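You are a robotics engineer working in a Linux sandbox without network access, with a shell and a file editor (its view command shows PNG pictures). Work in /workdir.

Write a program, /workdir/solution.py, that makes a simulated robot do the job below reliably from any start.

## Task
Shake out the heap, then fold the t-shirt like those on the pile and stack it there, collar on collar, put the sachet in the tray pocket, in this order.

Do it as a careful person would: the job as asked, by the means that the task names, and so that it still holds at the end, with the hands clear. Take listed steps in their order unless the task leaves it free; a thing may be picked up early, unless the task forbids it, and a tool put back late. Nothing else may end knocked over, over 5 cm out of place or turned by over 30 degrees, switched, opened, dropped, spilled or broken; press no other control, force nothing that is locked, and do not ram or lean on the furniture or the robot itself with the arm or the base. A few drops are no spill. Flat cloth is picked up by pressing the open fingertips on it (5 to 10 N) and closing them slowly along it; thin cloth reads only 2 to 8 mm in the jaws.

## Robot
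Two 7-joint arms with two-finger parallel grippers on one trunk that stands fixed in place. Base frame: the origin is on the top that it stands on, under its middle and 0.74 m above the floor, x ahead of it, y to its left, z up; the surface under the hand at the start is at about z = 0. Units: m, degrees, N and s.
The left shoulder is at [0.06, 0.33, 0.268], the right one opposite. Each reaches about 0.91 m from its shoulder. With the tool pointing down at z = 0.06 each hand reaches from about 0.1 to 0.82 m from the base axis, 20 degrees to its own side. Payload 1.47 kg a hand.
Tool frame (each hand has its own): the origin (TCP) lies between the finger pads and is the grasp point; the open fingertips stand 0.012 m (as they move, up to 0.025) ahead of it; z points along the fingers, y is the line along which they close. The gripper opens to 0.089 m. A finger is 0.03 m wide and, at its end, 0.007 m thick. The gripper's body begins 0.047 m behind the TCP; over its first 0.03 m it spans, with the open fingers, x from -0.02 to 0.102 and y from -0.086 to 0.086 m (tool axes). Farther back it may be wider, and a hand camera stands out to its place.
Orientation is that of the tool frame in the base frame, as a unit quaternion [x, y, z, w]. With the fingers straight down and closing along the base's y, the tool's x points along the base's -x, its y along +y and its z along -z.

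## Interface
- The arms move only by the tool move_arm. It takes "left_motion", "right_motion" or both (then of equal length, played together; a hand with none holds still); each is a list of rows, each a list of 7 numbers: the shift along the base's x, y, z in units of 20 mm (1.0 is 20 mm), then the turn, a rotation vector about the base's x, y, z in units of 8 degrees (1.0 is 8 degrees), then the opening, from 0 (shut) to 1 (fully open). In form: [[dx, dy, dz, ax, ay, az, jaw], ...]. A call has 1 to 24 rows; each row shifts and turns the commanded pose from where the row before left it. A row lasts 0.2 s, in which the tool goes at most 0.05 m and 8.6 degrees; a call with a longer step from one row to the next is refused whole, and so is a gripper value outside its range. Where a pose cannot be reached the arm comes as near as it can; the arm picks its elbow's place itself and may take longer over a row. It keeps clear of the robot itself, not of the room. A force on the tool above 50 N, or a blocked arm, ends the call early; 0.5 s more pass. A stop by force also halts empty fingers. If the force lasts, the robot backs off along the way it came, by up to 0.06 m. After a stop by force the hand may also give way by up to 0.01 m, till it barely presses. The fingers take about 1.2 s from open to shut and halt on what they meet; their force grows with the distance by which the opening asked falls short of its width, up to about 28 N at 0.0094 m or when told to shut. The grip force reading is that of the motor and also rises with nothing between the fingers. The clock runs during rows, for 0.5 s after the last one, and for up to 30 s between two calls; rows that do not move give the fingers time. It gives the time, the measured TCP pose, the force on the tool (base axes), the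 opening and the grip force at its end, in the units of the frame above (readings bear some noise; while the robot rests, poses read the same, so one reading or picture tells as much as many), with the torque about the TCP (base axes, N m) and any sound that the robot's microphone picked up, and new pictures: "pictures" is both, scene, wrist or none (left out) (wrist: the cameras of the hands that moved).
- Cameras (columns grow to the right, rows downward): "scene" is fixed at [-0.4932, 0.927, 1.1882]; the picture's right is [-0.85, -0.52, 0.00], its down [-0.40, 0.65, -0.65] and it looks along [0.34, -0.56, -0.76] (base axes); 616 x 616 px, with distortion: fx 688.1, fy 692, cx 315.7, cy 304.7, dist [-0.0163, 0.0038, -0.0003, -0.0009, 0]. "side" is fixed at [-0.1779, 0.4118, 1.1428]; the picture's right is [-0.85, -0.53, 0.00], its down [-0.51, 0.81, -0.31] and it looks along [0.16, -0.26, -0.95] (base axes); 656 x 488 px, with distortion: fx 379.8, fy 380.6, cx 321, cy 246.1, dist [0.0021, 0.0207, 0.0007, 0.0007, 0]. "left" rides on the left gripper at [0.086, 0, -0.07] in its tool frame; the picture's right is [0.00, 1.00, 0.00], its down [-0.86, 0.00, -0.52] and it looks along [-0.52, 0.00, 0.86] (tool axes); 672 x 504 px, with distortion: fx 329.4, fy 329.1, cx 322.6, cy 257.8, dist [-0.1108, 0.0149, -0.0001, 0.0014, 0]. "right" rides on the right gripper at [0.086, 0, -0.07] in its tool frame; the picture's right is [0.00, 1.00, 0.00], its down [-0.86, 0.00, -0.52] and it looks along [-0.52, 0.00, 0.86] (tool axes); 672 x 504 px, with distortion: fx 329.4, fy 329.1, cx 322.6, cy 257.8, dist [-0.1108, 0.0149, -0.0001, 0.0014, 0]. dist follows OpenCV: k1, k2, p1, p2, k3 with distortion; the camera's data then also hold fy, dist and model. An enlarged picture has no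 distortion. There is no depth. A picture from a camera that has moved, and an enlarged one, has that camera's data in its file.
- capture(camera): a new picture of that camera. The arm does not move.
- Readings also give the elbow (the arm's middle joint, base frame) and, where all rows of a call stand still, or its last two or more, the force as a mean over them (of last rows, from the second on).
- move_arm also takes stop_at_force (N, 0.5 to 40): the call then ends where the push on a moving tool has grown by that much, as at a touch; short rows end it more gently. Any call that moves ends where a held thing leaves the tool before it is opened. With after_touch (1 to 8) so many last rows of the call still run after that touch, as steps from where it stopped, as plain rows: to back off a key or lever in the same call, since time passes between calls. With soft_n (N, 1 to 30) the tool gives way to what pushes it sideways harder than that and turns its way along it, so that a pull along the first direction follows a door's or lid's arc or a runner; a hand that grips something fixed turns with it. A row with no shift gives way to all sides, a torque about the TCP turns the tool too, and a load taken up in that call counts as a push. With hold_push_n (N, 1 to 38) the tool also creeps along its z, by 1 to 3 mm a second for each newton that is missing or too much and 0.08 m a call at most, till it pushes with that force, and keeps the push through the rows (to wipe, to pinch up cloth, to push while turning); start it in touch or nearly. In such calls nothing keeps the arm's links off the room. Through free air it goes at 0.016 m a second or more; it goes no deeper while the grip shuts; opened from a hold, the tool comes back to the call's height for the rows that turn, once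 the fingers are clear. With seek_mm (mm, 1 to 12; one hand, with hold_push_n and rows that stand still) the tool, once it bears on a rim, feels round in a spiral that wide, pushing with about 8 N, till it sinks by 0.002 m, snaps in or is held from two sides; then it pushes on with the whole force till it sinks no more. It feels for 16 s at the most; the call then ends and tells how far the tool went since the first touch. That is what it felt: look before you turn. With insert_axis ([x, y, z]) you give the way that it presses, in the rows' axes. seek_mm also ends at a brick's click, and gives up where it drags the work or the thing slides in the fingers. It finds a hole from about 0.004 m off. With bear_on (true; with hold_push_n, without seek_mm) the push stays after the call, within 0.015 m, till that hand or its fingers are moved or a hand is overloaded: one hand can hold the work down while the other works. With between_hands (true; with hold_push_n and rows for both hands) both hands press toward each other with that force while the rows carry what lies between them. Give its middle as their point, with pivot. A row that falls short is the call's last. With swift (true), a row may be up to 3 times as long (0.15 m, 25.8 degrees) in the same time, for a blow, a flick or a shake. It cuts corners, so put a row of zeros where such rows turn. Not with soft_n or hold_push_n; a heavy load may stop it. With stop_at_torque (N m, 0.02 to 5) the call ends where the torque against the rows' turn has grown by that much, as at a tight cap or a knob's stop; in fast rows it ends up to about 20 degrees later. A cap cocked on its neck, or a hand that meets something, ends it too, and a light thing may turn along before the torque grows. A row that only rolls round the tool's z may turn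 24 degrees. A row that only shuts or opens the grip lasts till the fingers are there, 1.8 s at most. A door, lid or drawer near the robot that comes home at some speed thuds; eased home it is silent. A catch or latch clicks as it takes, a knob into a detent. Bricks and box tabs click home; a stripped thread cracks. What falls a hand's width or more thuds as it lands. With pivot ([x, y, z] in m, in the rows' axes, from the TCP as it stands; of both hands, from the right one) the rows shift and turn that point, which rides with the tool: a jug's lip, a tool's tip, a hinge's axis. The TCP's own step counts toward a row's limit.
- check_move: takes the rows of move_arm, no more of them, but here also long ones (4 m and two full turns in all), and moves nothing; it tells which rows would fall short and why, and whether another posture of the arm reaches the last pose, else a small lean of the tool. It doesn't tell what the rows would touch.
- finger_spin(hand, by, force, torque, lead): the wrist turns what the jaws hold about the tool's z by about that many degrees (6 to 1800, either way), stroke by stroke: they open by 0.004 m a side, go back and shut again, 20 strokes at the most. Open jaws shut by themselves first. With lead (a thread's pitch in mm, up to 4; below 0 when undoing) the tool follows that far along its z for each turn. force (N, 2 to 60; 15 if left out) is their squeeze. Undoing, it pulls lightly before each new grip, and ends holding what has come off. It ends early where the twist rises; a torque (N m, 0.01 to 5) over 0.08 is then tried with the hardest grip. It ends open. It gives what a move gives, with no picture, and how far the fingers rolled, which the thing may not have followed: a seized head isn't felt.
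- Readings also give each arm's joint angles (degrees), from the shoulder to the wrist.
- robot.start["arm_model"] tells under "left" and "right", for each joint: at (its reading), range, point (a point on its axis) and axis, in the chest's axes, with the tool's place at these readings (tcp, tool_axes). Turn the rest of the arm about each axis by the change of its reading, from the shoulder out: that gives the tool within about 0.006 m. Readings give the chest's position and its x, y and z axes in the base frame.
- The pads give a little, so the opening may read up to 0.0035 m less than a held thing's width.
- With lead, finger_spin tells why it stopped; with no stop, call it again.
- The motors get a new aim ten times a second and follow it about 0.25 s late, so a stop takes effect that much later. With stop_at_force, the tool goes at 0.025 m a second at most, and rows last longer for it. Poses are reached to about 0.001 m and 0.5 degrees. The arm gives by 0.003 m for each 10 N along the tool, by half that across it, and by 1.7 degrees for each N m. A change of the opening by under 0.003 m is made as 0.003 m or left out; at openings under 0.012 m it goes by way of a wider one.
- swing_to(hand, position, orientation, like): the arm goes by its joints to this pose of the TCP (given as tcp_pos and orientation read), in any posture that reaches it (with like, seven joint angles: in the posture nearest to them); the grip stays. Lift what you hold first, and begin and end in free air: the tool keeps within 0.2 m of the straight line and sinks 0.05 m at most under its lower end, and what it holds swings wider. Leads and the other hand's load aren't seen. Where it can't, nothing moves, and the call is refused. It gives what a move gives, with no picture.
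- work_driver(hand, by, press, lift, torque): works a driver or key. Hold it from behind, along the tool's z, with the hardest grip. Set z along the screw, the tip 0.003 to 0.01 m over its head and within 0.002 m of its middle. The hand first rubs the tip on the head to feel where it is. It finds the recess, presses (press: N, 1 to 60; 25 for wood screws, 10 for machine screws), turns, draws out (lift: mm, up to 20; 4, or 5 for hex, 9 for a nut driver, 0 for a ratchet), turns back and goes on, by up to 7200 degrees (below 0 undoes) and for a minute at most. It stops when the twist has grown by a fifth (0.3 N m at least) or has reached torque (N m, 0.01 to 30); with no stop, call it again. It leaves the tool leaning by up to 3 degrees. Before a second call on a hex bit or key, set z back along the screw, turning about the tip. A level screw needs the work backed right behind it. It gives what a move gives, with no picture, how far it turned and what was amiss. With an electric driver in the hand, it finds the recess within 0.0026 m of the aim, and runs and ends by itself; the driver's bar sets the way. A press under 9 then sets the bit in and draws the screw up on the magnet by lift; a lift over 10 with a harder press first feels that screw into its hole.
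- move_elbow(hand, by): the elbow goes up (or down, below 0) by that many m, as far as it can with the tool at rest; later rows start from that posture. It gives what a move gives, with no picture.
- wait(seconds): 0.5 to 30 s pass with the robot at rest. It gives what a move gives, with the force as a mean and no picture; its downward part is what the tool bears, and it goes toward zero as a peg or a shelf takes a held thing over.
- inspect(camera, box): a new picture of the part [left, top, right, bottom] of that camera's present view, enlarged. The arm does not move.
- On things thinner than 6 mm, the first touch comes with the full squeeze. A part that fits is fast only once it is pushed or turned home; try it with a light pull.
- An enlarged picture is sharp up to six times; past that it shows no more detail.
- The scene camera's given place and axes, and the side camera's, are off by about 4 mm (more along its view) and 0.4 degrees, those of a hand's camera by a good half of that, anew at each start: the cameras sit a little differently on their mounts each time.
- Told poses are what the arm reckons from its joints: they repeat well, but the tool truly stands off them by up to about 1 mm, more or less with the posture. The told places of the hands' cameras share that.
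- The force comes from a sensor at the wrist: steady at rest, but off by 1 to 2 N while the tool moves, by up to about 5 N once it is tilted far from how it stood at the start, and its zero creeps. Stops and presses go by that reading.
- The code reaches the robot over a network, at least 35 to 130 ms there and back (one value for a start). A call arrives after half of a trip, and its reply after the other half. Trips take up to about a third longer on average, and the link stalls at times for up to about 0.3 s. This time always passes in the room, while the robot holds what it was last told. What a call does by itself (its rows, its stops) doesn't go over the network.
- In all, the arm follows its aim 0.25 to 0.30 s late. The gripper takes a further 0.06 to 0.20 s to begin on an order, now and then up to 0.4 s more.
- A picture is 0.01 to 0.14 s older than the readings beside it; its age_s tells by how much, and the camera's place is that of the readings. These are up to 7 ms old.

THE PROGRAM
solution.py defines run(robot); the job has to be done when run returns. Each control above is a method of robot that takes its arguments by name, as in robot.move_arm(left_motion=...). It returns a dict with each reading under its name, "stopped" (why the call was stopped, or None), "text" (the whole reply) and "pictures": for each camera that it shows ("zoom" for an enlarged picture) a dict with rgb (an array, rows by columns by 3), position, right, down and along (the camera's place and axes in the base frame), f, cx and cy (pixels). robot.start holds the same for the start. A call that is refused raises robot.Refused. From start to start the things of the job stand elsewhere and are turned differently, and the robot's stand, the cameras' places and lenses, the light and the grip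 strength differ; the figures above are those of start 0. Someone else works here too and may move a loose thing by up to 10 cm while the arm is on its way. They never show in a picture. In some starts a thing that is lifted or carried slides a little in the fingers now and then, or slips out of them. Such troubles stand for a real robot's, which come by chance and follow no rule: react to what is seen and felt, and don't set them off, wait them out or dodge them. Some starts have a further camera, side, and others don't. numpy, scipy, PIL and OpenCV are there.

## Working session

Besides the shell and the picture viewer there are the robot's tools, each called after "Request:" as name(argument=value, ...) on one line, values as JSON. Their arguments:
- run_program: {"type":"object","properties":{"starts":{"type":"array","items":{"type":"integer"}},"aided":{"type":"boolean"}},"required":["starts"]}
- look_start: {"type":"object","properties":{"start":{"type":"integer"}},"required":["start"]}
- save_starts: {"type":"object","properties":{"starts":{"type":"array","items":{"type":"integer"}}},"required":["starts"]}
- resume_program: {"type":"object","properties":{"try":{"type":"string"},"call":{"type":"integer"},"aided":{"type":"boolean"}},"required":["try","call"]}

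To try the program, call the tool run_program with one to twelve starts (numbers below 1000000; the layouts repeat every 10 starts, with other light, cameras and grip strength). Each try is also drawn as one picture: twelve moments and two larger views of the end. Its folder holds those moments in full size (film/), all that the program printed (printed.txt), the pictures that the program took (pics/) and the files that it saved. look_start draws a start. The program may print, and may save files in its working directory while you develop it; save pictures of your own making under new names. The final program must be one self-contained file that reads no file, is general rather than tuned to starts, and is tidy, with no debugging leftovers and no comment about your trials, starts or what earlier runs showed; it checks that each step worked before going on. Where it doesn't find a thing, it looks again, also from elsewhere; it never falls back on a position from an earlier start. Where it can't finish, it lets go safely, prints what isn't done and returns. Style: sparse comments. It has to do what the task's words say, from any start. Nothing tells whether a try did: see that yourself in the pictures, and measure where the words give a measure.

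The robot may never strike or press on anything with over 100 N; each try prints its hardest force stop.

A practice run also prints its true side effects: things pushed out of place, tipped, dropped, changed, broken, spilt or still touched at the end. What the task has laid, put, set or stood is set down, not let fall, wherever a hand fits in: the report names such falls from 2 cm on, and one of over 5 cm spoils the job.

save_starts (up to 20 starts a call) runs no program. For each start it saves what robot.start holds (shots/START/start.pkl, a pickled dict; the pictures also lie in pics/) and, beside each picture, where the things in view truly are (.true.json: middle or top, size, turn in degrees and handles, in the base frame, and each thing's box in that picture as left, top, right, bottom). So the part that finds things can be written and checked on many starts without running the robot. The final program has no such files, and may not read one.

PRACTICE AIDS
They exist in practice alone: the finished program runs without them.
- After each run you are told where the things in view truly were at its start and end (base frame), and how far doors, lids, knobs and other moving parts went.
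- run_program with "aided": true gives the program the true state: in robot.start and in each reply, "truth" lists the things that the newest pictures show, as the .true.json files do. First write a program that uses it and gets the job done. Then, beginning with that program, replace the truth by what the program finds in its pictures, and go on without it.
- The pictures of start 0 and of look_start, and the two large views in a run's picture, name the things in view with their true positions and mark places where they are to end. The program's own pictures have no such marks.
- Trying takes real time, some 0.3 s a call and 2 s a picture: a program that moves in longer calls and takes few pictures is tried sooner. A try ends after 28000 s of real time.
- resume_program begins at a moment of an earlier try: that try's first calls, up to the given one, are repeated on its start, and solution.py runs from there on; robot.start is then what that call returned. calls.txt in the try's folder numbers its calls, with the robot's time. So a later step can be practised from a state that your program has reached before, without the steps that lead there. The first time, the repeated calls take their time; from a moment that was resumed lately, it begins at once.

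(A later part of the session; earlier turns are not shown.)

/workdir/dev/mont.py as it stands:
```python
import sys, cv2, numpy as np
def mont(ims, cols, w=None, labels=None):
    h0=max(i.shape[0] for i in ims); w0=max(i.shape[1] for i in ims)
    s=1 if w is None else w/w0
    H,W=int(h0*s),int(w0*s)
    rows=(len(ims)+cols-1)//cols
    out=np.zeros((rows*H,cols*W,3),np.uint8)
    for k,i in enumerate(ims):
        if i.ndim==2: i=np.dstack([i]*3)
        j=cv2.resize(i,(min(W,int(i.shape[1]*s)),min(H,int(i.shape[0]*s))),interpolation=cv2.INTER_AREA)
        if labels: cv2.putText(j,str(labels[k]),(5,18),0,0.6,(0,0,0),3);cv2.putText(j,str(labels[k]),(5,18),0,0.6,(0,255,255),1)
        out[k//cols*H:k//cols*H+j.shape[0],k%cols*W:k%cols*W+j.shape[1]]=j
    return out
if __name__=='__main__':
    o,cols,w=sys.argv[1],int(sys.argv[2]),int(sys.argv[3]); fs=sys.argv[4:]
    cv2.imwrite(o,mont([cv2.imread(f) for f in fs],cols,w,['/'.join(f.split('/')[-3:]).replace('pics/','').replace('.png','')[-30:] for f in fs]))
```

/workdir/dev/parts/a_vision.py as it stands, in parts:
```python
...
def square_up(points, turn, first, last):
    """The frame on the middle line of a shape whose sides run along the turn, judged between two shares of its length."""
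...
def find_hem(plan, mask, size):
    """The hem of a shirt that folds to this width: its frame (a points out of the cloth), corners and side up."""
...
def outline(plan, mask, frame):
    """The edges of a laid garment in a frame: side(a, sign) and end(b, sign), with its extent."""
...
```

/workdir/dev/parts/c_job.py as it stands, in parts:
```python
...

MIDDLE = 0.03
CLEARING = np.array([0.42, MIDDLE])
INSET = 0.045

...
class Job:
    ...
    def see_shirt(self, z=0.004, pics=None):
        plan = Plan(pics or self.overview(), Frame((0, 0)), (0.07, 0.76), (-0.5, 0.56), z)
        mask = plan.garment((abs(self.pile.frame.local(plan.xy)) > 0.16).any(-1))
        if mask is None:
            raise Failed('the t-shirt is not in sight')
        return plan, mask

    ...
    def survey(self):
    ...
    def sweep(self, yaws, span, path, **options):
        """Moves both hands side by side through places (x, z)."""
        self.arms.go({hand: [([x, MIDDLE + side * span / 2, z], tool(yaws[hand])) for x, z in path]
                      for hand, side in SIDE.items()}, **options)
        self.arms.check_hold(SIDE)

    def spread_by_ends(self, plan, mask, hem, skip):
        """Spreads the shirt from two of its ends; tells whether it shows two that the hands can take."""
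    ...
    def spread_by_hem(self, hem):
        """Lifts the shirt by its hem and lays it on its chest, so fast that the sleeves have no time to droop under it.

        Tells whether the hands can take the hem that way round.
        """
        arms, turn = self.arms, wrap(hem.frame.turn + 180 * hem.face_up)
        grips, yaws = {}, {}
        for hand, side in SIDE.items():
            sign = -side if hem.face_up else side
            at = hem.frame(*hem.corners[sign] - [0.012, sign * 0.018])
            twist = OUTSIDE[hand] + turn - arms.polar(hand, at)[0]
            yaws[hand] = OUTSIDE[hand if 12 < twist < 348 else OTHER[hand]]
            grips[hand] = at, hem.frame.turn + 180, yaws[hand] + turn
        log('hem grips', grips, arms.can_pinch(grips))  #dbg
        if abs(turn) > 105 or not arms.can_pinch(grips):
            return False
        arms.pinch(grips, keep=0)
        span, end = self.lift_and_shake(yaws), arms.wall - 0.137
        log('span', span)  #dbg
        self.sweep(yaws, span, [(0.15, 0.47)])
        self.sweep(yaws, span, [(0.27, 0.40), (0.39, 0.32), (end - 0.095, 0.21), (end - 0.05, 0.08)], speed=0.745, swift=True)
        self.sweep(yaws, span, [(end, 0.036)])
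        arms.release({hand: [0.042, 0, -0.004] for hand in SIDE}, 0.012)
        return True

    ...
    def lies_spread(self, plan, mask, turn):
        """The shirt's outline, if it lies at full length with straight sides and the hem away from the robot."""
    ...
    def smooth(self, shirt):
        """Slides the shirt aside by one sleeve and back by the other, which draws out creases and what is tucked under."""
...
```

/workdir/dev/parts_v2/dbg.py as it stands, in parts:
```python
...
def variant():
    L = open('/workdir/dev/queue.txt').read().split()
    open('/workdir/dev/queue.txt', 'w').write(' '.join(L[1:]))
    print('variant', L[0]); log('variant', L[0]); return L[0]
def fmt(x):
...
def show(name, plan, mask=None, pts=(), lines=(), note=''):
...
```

Request:
resume_program(try="025_start77", call=48)

```text
start 77: the program crashed; ended at 121 s after 8 calls; force stops 0; side effects: cookout tee is still touched; picture: runs/027_start77/film.png
truly, at the start (base frame, m): blue t-shirt middle [0.342, -0.175, 0.028], its own corners (two of the hem, then the upper outer ends) [[0.281, -0.15, 0.002], [0.3, -0.24, 0.002], [0.327, -0.27, 0.001], [0.307, -0.088, 0.001]], the middle of its top edge [0.438, -0.206, 0.002], 21% lying open; sachet middle [0.076, -0.141, 0.011], turned -95.0 degrees; tray pocket top [-0.006, 0.576, 0.008], turned 88.0 degrees
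truly, at the end (base frame, m): blue t-shirt middle [0.388, 0.042, 0.004], its own corners (two of the hem, then the upper outer ends) [[0.605, 0.198, 0.015], [0.601, -0.107, 0.007], [0.285, -0.096, 0.021], [0.29, 0.278, 0.008]], the middle of its top edge [0.201, 0.041, 0.002], 91% lying open; sachet middle [0.076, -0.141, 0.011], turned -95.0 degrees; tray pocket top [-0.006, 0.576, 0.008], turned 88.0 degrees; folded t-shirt middle [0.161, 0.569, 0.039], turned -91.0 degrees; folded t-shirt middle [0.168, 0.569, 0.018], turned -92.0 degrees; linen tray middle [0.119, 0.573, 0.013], turned -92.0 degrees
variant (3,0.002)
Traceback (most recent call last):
  File "solution.py", line 1187, in run
    wipe(job, shirt, *eval(v))
    ~~~~^^^^^^^^^^^^^^^^^^^^^^
  File "solution.py", line 1177, in wipe
    arms.play({hand: [[0, 0, lift, 0, 0, 0, jaw]] + [[*0.02 * out, 0, 0, 0, 0, jaw]] * 10})
    ~~~~~~~~~^^^^^^^^^^^^^^^^^^^^^^^^^^^^^^^^^^^^^^^^^^^^^^^^^^^^^^^^^^^^^^^^^^^^^^^^^^^^^^
  File "solution.py", line 502, in play
    raise Failed(stopped)
<run_path>.Failed: stopped in row 7 (left hand): the held thing left the tool; the commanded pose is now the measured one
```

```bash
cd /workdir; cat runs/026_start77/trace.txt | cut -c1-200; cat runs/027_start77/trace.txt | tail -12 | cut -c1-200; ls runs/027_start77/film
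```

```text
@0 variant (3,None)
@1 capture t=None real=1.1
@2 capture t=None real=1.0
@2 d01 spread [{frame: F([0.617 0.027] 0.0), corners: {1: [-0.007  0.16 ], -1: [-0.005 -0.154]}, face_up: False, score: 0.963}]
@2 collar [-0.224  0.009]
@2 flat {turn: 0.483, mid: [0.617 0.028], length: 0.437, lo: [0.82  0.868], hi: [0.893 0.888], slope: 0.040, sleeves: {1: 1.110, -1: 1.017}, narrowest: 0.844, area: 0.134}
@3 swing_to t=108.5 real=5.4
     l [0.3033, 0.1387, 0.1499] w=0.0884 g=0.0 F=[-0.6, 0.1, 0.3] q=[39, -26, 0, 156, 0, 50, -140]
@4 swing_to t=113.2 real=5.1
     r [0.3116, -0.1007, 0.15] w=0.0887 g=0.1 F=[0.0, -0.2, 0.1] q=[43, -19, 0, 150, 0, 49, -139]
@5 move_arm t=114.7 real=4.3
     l [0.3045, 0.1044, 0.0316] w=0.0036 g=7.0 F=[0.4, -0.4, 0.3] q=[41, -1, 2, 157, 0, 24, -136]
     r [0.31, -0.0657, 0.0317] w=0.0024 g=6.3 F=[-0.1, -0.2, 0.1] q=[44, 4, 2, 151, 0, 25, -135]
@6 move_arm t=117.0 real=18.8
     r [0.311, -0.0645, 0.0273] w=0.0024 g=6.9 F=[-1.7, -0.8, 11.7] q=[44, 5, 2, 151, -1, 24, -134]
@7 move_arm t=120.1 real=37.6 STOP=stopped in row 13 (right hand): the force on the tool passed its limit at 50 N (the readings are from after th
     l [0.3029, 0.2057, 0.028] w=0.006 g=0.0 F=[0.1, -0.8, 2.2] q=[33, -10, -7, 169, -2, 21, -151]
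     l [0.3035, 0.1389, 0.1496] w=0.0884 g=0.0 F=[-0.5, 0.2, 0.2] q=[40, -26, -1, 155, -1, 50, -139]
@4 swing_to t=113.3 real=4.8
     r [0.3114, -0.1012, 0.15] w=0.0887 g=0.1 F=[-0.1, -0.1, 0.2] q=[43, -19, -1, 150, 0, 49, -139]
@5 move_arm t=114.8 real=5.1
     l [0.3039, 0.1033, 0.0317] w=0.0041 g=6.6 F=[0.2, -0.2, 0.6] q=[42, 0, 1, 157, 0, 24, -136]
     r [0.3107, -0.0662, 0.0314] w=0.0024 g=4.2 F=[-0.3, -0.2, 0.2] q=[45, 4, 2, 151, -1, 25, -135]
@6 move_arm t=117.1 real=21.1
     r [0.3116, -0.0645, 0.0273] w=0.0048 g=0.0 F=[-2.0, -0.4, 12.2] q=[44, 5, 2, 151, 0, 24, -136]
@7 move_arm t=119.2 real=18.1
     l [0.3045, 0.1032, 0.0295] w=0.0048 g=3.5 F=[-0.5, 0.1, 2.6] q=[42, 0, 1, 157, 0, 23, -136]
@8 move_arm t=121.3 real=18.1 STOP=stopped in row 7 (left hand): the held thing left the tool; the commanded pose is now the measured one
     l [0.2993, 0.2213, 0.0298] w=0.0041 g=0.1 F=[-0.3, 0.0, 0.4] q=[32, -13, -9, 171, -5, 22, -151]
00_103s.png
01_103s.png
02_109s.png
03_109s.png
04_109s.png
05_115s.png
06_115s.png
07_121s.png
08_121s.png
09_121s.png
10_121s.png
11_121s.png
```

View /workdir/runs/027_start77/film.png

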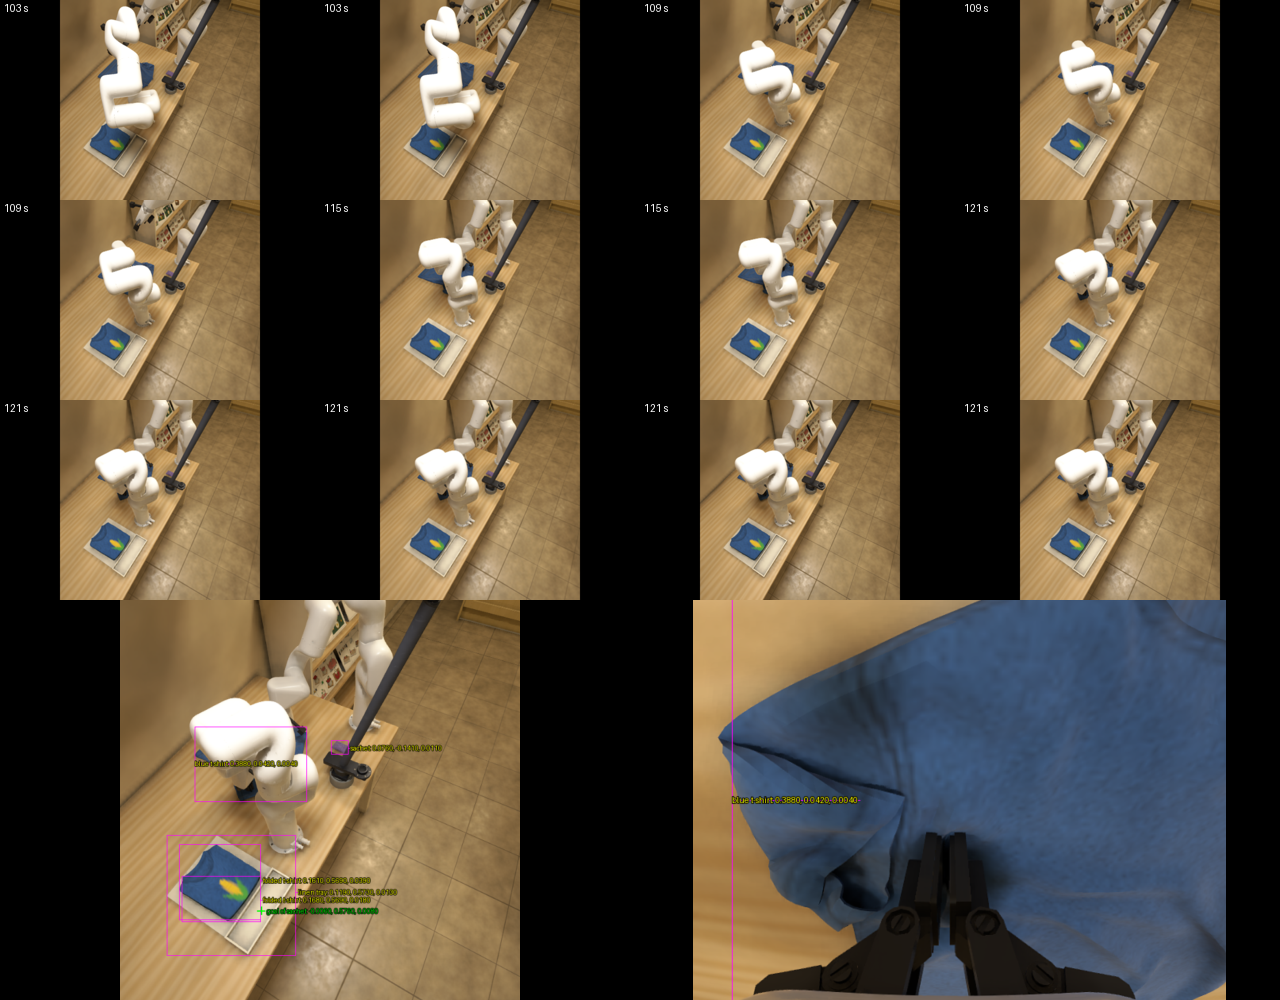

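```bash
cd /workdir && python - <<'E'
p='dev/parts/dbg.py'; s=open(p).read()
s=s.replace('''    L = open('/workdir/dev/queue.txt').read().split()
    open('/workdir/dev/queue.txt', 'w').write(' '.join(L[1:]))
''','''    import fcntl
    with open('/workdir/dev/queue.lock', 'w') as lock:
        fcntl.flock(lock, fcntl.LOCK_EX)
        L = open('/workdir/dev/queue.txt').read().split()
        with open('/workdir/dev/queue.txt', 'w') as f: f.write(' '.join(L[1:]))
''')
open(p,'w').write(s)
p='dev/parts/c_job.py'; s=open(p).read()
s=s.replace('''        self.sweep(yaws, span, [(0.27, 0.40), (0.39, 0.32), (end - 0.095, 0.21), (end - 0.05, 0.08)], speed=0.745, swift=True)
''','''        bends = np.array([(0.15, 0.47), (0.27, 0.40), (0.39, 0.32), (end - 0.095, 0.21), (end - 0.05, 0.08)])
        path = np.transpose([np.interp(np.linspace(0, 4, ROWS[0] + 1)[1:], range(5), values) for values in bends.T])
        self.sweep(yaws, span, path, speed=0.745, swift=True)
''')
s=s.replace("MIDDLE = 0.03\n","MIDDLE = 0.03\nROWS = [4]\n")
open(p,'w').write(s)
E
cat > dev/x4.py <<'E'
def look(job, name):
    plan, mask = job.see_shirt()
    hem = find_hem(plan, mask, job.pile.width)
    show(name, plan, mask, [], [], [hem and vars(hem)])
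    return plan, mask, hem
def run(robot):
    ROWS[0] = int(variant())
    job = Job(robot); arms = job.arms
    try:
        job.survey()
        job.spread_by_ends(*job.see_shirt(), None, 0)
        plan, mask, hem = look(job, 'one')
        job.spread_by_hem(hem)
        plan, mask, hem = look(job, 'laid')
        job.lies_spread(plan, mask, hem.frame.turn)
        job.smooth(outline(plan, mask, square_up(plan.xy[mask], hem.frame.turn, 0.58, 0.95)))
        plan, mask, hem = look(job, 'smoothed')
        job.lies_spread(plan, mask, hem.frame.turn)
    except Exception as e:
        print('END', repr(e))
E
python dev/build.py dev dev/x4.py && echo "5 6 8 5 6 8 5 6 8 5 6 8" > dev/queue.txt
```

```text
1183 lines
```

Request:
run_program(starts=[70,71,72,73,74,75,76,77,78,79,62,63])

```text
start 70: the program ran to its end; ended at 101 s after 48 calls; force stops 0; side effects: none; picture: runs/028_start70/film.png
truly, at the start (base frame, m): blue t-shirt middle [0.323, -0.261, 0.028], its own corners (two of the hem, then the upper outer ends) [[0.26, -0.244, 0.002], [0.29, -0.331, 0.002], [0.32, -0.357, 0.001], [0.278, -0.179, 0.001]], the middle of its top edge [0.423, -0.28, 0.002], 20% lying open; sachet middle [0.075, -0.155, 0.011], turned -110.0 degrees; tray pocket top [0.001, 0.541, 0.008], turned 92.0 degrees
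truly, at the end (base frame, m): blue t-shirt middle [0.413, 0.021, 0.005], its own corners (two of the hem, then the upper outer ends) [[0.615, 0.18, 0.02], [0.623, -0.116, 0.019], [0.317, -0.196, 0.005], [0.302, 0.232, 0.002]], the middle of its top edge [0.207, 0.015, 0.003], 92% lying open; sachet middle [0.075, -0.155, 0.011], turned -110.0 degrees; tray pocket top [0.001, 0.541, 0.008], turned 92.0 degrees
variant 8
END AttributeError("'types.SimpleNamespace' object has no attribute 'sleeves'")

start 71: the program ran to its end; ended at 98 s after 48 calls; force stops 0; side effects: none; picture: runs/028_start71/film.png
truly, at the start (base frame, m): blue t-shirt middle [0.324, -0.181, 0.028], its own corners (two of the hem, then the upper outer ends) [[0.259, -0.176, 0.002], [0.305, -0.256, 0.002], [0.34, -0.276, 0.001], [0.265, -0.109, 0.001]], the middle of its top edge [0.426, -0.181, 0.002], 21% lying open; sachet middle [0.081, -0.141, 0.011], turned -115.0 degrees; tray pocket top [-0.014, 0.533, 0.008], turned 95.0 degrees; lid board middle [0.519, 0.135, 0.746], turned -90.0 degrees; crank wheel middle [0.434, 0.2, 0.775], turned -90.0 degrees
truly, at the end (base frame, m): blue t-shirt middle [0.411, 0.019, 0.006], its own corners (two of the hem, then the upper outer ends) [[0.621, 0.18, 0.018], [0.623, -0.126, 0.021], [0.31, -0.178, 0.001], [0.317, 0.205, 0.005]], the middle of its top edge [0.205, 0.014, 0.002], 87% lying open; sachet middle [0.081, -0.141, 0.011], turned -115.0 degrees; tray pocket top [-0.014, 0.533, 0.008], turned 95.0 degrees; crank wheel middle [0.434, 0.2, 0.775], turned -90.0 degrees; lid board middle [0.519, 0.135, 0.746], turned -90.0 degrees
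variant 8
END AttributeError("'types.SimpleNamespace' object has no attribute 'sleeves'")

start 72: the program ran to its end; ended at 107 s after 48 calls; force stops 0; side effects: none; picture: runs/028_start72/film.png
truly, at the start (base frame, m): blue t-shirt middle [0.322, -0.241, 0.028], its own corners (two of the hem, then the upper outer ends) [[0.263, -0.212, 0.002], [0.276, -0.303, 0.002], [0.301, -0.335, 0.001], [0.293, -0.152, 0.001]], the middle of its top edge [0.417, -0.279, 0.002], 20% lying open; sachet middle [0.063, -0.142, 0.011], turned -123.0 degrees; tray pocket top [0.008, 0.574, 0.008], turned 88.0 degrees; crank wheel middle [0.434, 0.2, 0.775], turned -90.0 degrees; lid board middle [0.519, 0.135, 0.746], turned -90.0 degrees
truly, at the end (base frame, m): blue t-shirt middle [0.409, 0.024, 0.005], its own corners (two of the hem, then the upper outer ends) [[0.604, 0.187, 0.02], [0.619, -0.111, 0.02], [0.32, -0.198, 0.004], [0.317, 0.233, 0.001]], the middle of its top edge [0.205, 0.018, 0.002], 86% lying open; sachet middle [0.063, -0.142, 0.011], turned -123.0 degrees; tray pocket top [0.008, 0.574, 0.008], turned 88.0 degrees; crank wheel middle [0.434, 0.2, 0.775], turned -90.0 degrees; lid board middle [0.519, 0.135, 0.746], turned -90.0 degrees; churn lid middle [0.584, 0.135, 0.771], turned -90.0 degrees
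variant 6
END AttributeError("'types.SimpleNamespace' object has no attribute 'sleeves'")

start 73: the program ran to its end; ended at 101 s after 48 calls; force stops 0; side effects: none; picture: runs/028_start73/film.png
truly, at the start (base frame, m): blue t-shirt middle [0.326, -0.269, 0.028], its own corners (two of the hem, then the upper outer ends) [[0.264, -0.249, 0.002], [0.289, -0.337, 0.002], [0.318, -0.366, 0.001], [0.286, -0.185, 0.001]], the middle of its top edge [0.425, -0.294, 0.002], 20% lying open; sachet middle [0.097, -0.112, 0.011], turned -103.0 degrees; tray pocket top [-0.013, 0.545, 0.008], turned 100.0 degrees
truly, at the end (base frame, m): blue t-shirt middle [0.417, 0.025, 0.006], its own corners (two of the hem, then the upper outer ends) [[0.597, 0.188, 0.01], [0.612, -0.11, 0.019], [0.347, -0.186, 0.007], [0.329, 0.238, 0.001]], the middle of its top edge [0.219, 0.017, 0.002], 85% lying open; sachet middle [0.097, -0.112, 0.011], turned -103.0 degrees; tray pocket top [-0.013, 0.545, 0.008], turned 100.0 degrees; lid board middle [0.519, 0.135, 0.746], turned -90.0 degrees
variant 8
END AttributeError("'types.SimpleNamespace' object has no attribute 'sleeves'")

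start 74: the program ran to its end; ended at 104 s after 48 calls; force stops 0; side effects: none; picture: runs/028_start74/film.png
truly, at the start (base frame, m): blue t-shirt middle [0.336, -0.162, 0.028], its own corners (two of the hem, then the upper outer ends) [[0.272, -0.146, 0.002], [0.304, -0.233, 0.002], [0.335, -0.259, 0.001], [0.289, -0.081, 0.001]], the middle of its top edge [0.436, -0.179, 0.002], 20% lying open; sachet middle [0.11, -0.163, 0.011], turned -64.0 degrees; tray pocket top [-0.014, 0.571, 0.008], turned 93.0 degrees
truly, at the end (base frame, m): blue t-shirt middle [0.411, 0.028, 0.005], its own corners (two of the hem, then the upper outer ends) [[0.607, 0.189, 0.018], [0.629, -0.111, 0.016], [0.314, -0.197, 0.006], [0.309, 0.23, 0.017]], the middle of its top edge [0.21, 0.024, 0.002], 90% lying open; sachet middle [0.11, -0.163, 0.011], turned -64.0 degrees; tray pocket top [-0.014, 0.571, 0.008], turned 93.0 degrees; crank wheel middle [0.434, 0.2, 0.775], turned -90.0 degrees; lid board middle [0.519, 0.135, 0.746], turned -90.0 degrees
variant 6
END AttributeError("'types.SimpleNamespace' object has no attribute 'sleeves'")

start 75: the program ran to its end; ended at 96 s after 48 calls; force stops 0; side effects: none; picture: runs/028_start75/film.png
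truly, at the start (base frame, m): blue t-shirt middle [0.339, -0.179, 0.028], its own corners (two of the hem, then the upper outer ends) [[0.278, -0.157, 0.002], [0.3, -0.246, 0.002], [0.329, -0.275, 0.001], [0.301, -0.094, 0.001]], the middle of its top edge [0.437, -0.206, 0.002], 20% lying open; sachet middle [0.072, -0.156, 0.011], turned -75.0 degrees; tray pocket top [0.022, 0.523, 0.008], turned 106.0 degrees
truly, at the end (base frame, m): blue t-shirt middle [0.4, 0.027, 0.005], its own corners (two of the hem, then the upper outer ends) [[0.619, 0.189, 0.015], [0.612, -0.128, 0.016], [0.307, -0.191, 0.001], [0.318, 0.229, 0.006]], the middle of its top edge [0.193, 0.028, 0.002], 90% lying open; sachet middle [0.072, -0.156, 0.011], turned -75.0 degrees; tray pocket top [0.022, 0.523, 0.008], turned 106.0 degrees; lid board middle [0.519, 0.135, 0.746], turned -90.0 degrees
variant 5
END AttributeError("'types.SimpleNamespace' object has no attribute 'sleeves'")

start 76: the program ran to its end; ended at 109 s after 48 calls; force stops 0; side effects: none; picture: runs/028_start76/film.png
truly, at the start (base frame, m): blue t-shirt middle [0.345, -0.198, 0.028], its own corners (two of the hem, then the upper outer ends) [[0.281, -0.183, 0.002], [0.314, -0.269, 0.002], [0.345, -0.295, 0.001], [0.297, -0.118, 0.001]], the middle of its top edge [0.446, -0.214, 0.002], 20% lying open; sachet middle [0.092, -0.159, 0.011], turned -86.0 degrees; tray pocket top [0.019, 0.575, 0.008], turned 88.0 degrees
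truly, at the end (base frame, m): blue t-shirt middle [0.408, 0.01, 0.005], its own corners (two of the hem, then the upper outer ends) [[0.604, 0.181, 0.017], [0.635, -0.131, 0.017], [0.306, -0.202, 0.013], [0.299, 0.218, 0.006]], the middle of its top edge [0.205, -0.002, 0.002], 91% lying open; sachet middle [0.092, -0.159, 0.011], turned -86.0 degrees; tray pocket top [0.019, 0.575, 0.008], turned 88.0 degrees
variant 6
END AttributeError("'types.SimpleNamespace' object has no attribute 'sleeves'")

start 77: the program ran to its end; ended at 110 s after 48 calls; force stops 0; side effects: none; picture: runs/028_start77/film.png
truly, at the start (base frame, m): blue t-shirt middle [0.342, -0.175, 0.028], its own corners (two of the hem, then the upper outer ends) [[0.281, -0.15, 0.002], [0.3, -0.24, 0.002], [0.327, -0.27, 0.001], [0.307, -0.088, 0.001]], the middle of its top edge [0.438, -0.206, 0.002], 21% lying open; sachet middle [0.076, -0.141, 0.011], turned -95.0 degrees; tray pocket top [-0.006, 0.576, 0.008], turned 88.0 degrees
truly, at the end (base frame, m): blue t-shirt middle [0.392, 0.026, 0.004], its own corners (two of the hem, then the upper outer ends) [[0.59, 0.19, 0.013], [0.616, -0.121, 0.011], [0.286, -0.21, 0.008], [0.285, 0.248, 0.007]], the middle of its top edge [0.19, 0.02, 0.002], 94% lying open; sachet middle [0.076, -0.141, 0.011], turned -95.0 degrees; tray pocket top [-0.006, 0.576, 0.008], turned 88.0 degrees
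variant 5
END AttributeError("'types.SimpleNamespace' object has no attribute 'sleeves'")

start 78: the program ran to its end; ended at 100 s after 48 calls; force stops 0; side effects: none; picture: runs/028_start78/film.png
truly, at the start (base frame, m): blue t-shirt middle [0.353, -0.16, 0.028], its own corners (two of the hem, then the upper outer ends) [[0.288, -0.159, 0.002], [0.338, -0.236, 0.002], [0.374, -0.255, 0.001], [0.29, -0.092, 0.001]], the middle of its top edge [0.455, -0.155, 0.002], 20% lying open; sachet middle [0.163, -0.142, 0.011], turned -110.0 degrees; tray pocket top [0.025, 0.549, 0.008], turned 88.0 degrees; crank wheel middle [0.484, 0.2, 0.775], turned -90.0 degrees
truly, at the end (base frame, m): blue t-shirt middle [0.415, 0.02, 0.003], its own corners (two of the hem, then the upper outer ends) [[0.622, 0.189, 0.018], [0.646, -0.12, 0.017], [0.322, -0.218, 0.011], [0.291, 0.248, 0.006]], the middle of its top edge [0.214, 0.007, 0.002], 99% lying open; sachet middle [0.163, -0.142, 0.011], turned -110.0 degrees; tray pocket top [0.025, 0.549, 0.008], turned 88.0 degrees; crank wheel middle [0.484, 0.2, 0.775], turned -90.0 degrees; lid board middle [0.569, 0.135, 0.746], turned -90.0 degrees
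variant 5
END AttributeError("'types.SimpleNamespace' object has no attribute 'sleeves'")

start 79: the program ran to its end; ended at 105 s after 48 calls; force stops 0; side effects: none; picture: runs/028_start79/film.png
truly, at the start (base frame, m): blue t-shirt middle [0.36, -0.195, 0.028], its own corners (two of the hem, then the upper outer ends) [[0.295, -0.198, 0.002], [0.35, -0.272, 0.002], [0.388, -0.288, 0.001], [0.292, -0.131, 0.001]], the middle of its top edge [0.461, -0.182, 0.002], 20% lying open; sachet middle [0.069, -0.125, 0.011], turned -103.0 degrees; tray pocket top [-0.011, 0.545, 0.008], turned 99.0 degrees
truly, at the end (base frame, m): blue t-shirt middle [0.398, 0.027, 0.004], its own corners (two of the hem, then the upper outer ends) [[0.613, 0.181, 0.02], [0.62, -0.131, 0.015], [0.311, -0.187, 0.001], [0.286, 0.253, 0.001]], the middle of its top edge [0.194, 0.022, 0.002], 95% lying open; sachet middle [0.069, -0.125, 0.011], turned -103.0 degrees; tray pocket top [-0.011, 0.545, 0.008], turned 99.0 degrees; crank wheel middle [0.434, 0.2, 0.775], turned -90.0 degrees; lid board middle [0.519, 0.135, 0.746], turned -90.0 degrees
variant 5
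END AttributeError("'types.SimpleNamespace' object has no attribute 'sleeves'")

start 62: the program ran to its end; ended at 96 s after 48 calls; force stops 0; side effects: none; picture: runs/028_start62/film.png
truly, at the start (base frame, m): blue t-shirt middle [0.322, -0.241, 0.028], its own corners (two of the hem, then the upper outer ends) [[0.263, -0.212, 0.002], [0.276, -0.303, 0.002], [0.301, -0.335, 0.001], [0.293, -0.152, 0.001]], the middle of its top edge [0.417, -0.279, 0.002], 20% lying open; sachet middle [0.063, -0.142, 0.011], turned -123.0 degrees; tray pocket top [0.008, 0.574, 0.008], turned 88.0 degrees
truly, at the end (base frame, m): blue t-shirt middle [0.409, 0.022, 0.005], its own corners (two of the hem, then the upper outer ends) [[0.613, 0.179, 0.019], [0.618, -0.129, 0.019], [0.285, -0.109, 0.018], [0.296, 0.247, 0.006]], the middle of its top edge [0.209, 0.014, 0.002], 90% lying open; sachet middle [0.063, -0.142, 0.011], turned -123.0 degrees; tray pocket top [0.008, 0.574, 0.008], turned 88.0 degrees
variant 6
END AttributeError("'types.SimpleNamespace' object has no attribute 'sleeves'")

start 63: the program ran to its end; ended at 101 s after 48 calls; force stops 0; side effects: none; picture: runs/028_start63/film.png
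truly, at the start (base frame, m): blue t-shirt middle [0.326, -0.269, 0.028], its own corners (two of the hem, then the upper outer ends) [[0.264, -0.249, 0.002], [0.289, -0.337, 0.002], [0.318, -0.366, 0.001], [0.286, -0.185, 0.001]], the middle of its top edge [0.425, -0.294, 0.002], 20% lying open; sachet middle [0.097, -0.112, 0.011], turned -103.0 degrees; tray pocket top [-0.013, 0.545, 0.008], turned 100.0 degrees
truly, at the end (base frame, m): blue t-shirt middle [0.409, 0.028, 0.006], its own corners (two of the hem, then the upper outer ends) [[0.616, 0.184, 0.018], [0.618, -0.117, 0.017], [0.331, -0.17, 0.006], [0.319, 0.214, 0.001]], the middle of its top edge [0.204, 0.021, 0.002], 86% lying open; sachet middle [0.097, -0.112, 0.011], turned -103.0 degrees; tray pocket top [-0.013, 0.545, 0.008], turned 100.0 degrees
variant 8
END AttributeError("'types.SimpleNamespace' object has no attribute 'sleeves'")
```

```bash
cd /workdir && cat > dev/sq.py <<'E'
import cv2,glob,sys,re,os
import numpy as np
sys.path.insert(0,'/workdir/dev')
from mont import mont
def pad(f):
    im=cv2.imread(f); g=np.median(im[:,:,0][im[:,:,0]>im[:,:,2]]) if (im[:,:,0]>im[:,:,2]).any() else 100
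    im=cv2.convertScaleAbs(im,alpha=170/g); s=min(1,H/im.shape[0],W/im.shape[1]); im=cv2.resize(im,None,fx=s,fy=s); c=np.zeros((H,W,3),np.uint8); c[:im.shape[0],:im.shape[1]]=im[:H,:W]; return c
pat,cols,w=sys.argv[1],int(sys.argv[2]),int(sys.argv[3])
H,W=map(int,os.environ.get('HW','540,580').split(','))
items=[]
for p in sys.argv[4:]:
  for d in sorted(glob.glob('/workdir/runs/'+p)):
    m=re.search(r'variant (\S+)',open(d+'/printed.txt').read()); v=m.group(1) if m else ''
    for f in sorted(glob.glob(d+'/d*.jpg')):
        if re.search(pat,f.split('/')[-1]): items.append((v,d,f))
items.sort()
cv2.imwrite('/workdir/view/a.jpg',mont([pad(f) for v,d,f in items],cols,w,[d.split('start')[1]+' '+f.split('/')[-1][1:3]+' '+v for v,d,f in items])); print(len(items))
E
python dev/sq.py laid 4 480 '028_*'; for d in runs/028_*; do echo $d $(head -1 $d/printed.txt) $(grep flat $d/log.txt | sed 's/.*length/length/'); done | sort -k3
```

```text
12
runs/028_start77 variant 5 length: 0.422, lo: [0.841 0.868], hi: [0.904 0.898], slope: 0.043, sleeves: {1: 1.283, -1: 1.345}, narrowest: 0.855, area: 0.138}
runs/028_start78 variant 5 length: 0.438, lo: [0.871 0.859], hi: [0.898 0.878], slope: 0.040, sleeves: {1: 1.381, -1: 1.350}, narrowest: 0.873, area: 0.146}
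runs/028_start75 variant 5 length: 0.440, lo: [0.789 0.842], hi: [0.878 0.881], slope: 0.074, sleeves: {1: 1.149, -1: 1.242}, narrowest: 0.816, area: 0.134}
runs/028_start79 variant 5 length: 0.445, lo: [0.846 0.819], hi: [0.899 0.876], slope: 0.047, sleeves: {1: 1.342, -1: 1.201}, narrowest: 0.857, area: 0.141}
runs/028_start72 variant 6 length: 0.413, lo: [0.8 0.837], hi: [0.868 0.874], slope: 0.058, sleeves: {1: 1.211, -1: 1.219}, narrowest: 0.820, area: 0.129}
runs/028_start74 variant 6 length: 0.422, lo: [0.833 0.844], hi: [0.879 0.878], slope: 0.057, sleeves: {1: 1.190, -1: 1.270}, narrowest: 0.838, area: 0.132}
runs/028_start62 variant 6 length: 0.422, lo: [0.88 0.844], hi: [0.899 0.905], slope: 0.044, sleeves: {1: 1.352, -1: 1.010}, narrowest: 0.862, area: 0.135}
runs/028_start76 variant 6 length: 0.426, lo: [0.831 0.874], hi: [0.899 0.893], slope: 0.050, sleeves: {1: 1.266, -1: 1.204}, narrowest: 0.852, area: 0.133}
runs/028_start73 variant 8 length: 0.396, lo: [0.811 0.852], hi: [0.993 0.893], slope: 0.044, sleeves: {1: 1.243, -1: 1.221}, narrowest: 0.831, area: 0.126}
runs/028_start63 variant 8 length: 0.425, lo: [0.866 0.854], hi: [0.9 0.892], slope: 0.067, sleeves: {1: 1.158, -1: 1.122}, narrowest: 0.871, area: 0.128}
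runs/028_start70 variant 8 length: 0.428, lo: [0.847 0.839], hi: [0.886 0.88 ], slope: 0.045, sleeves: {1: 1.246, -1: 1.188}, narrowest: 0.853, area: 0.135}
runs/028_start71 variant 8 length: 0.430, lo: [0.777 0.842], hi: [0.878 0.884], slope: 0.069, sleeves: {1: 1.083, -1: 1.132}, narrowest: 0.810, area: 0.127}
```

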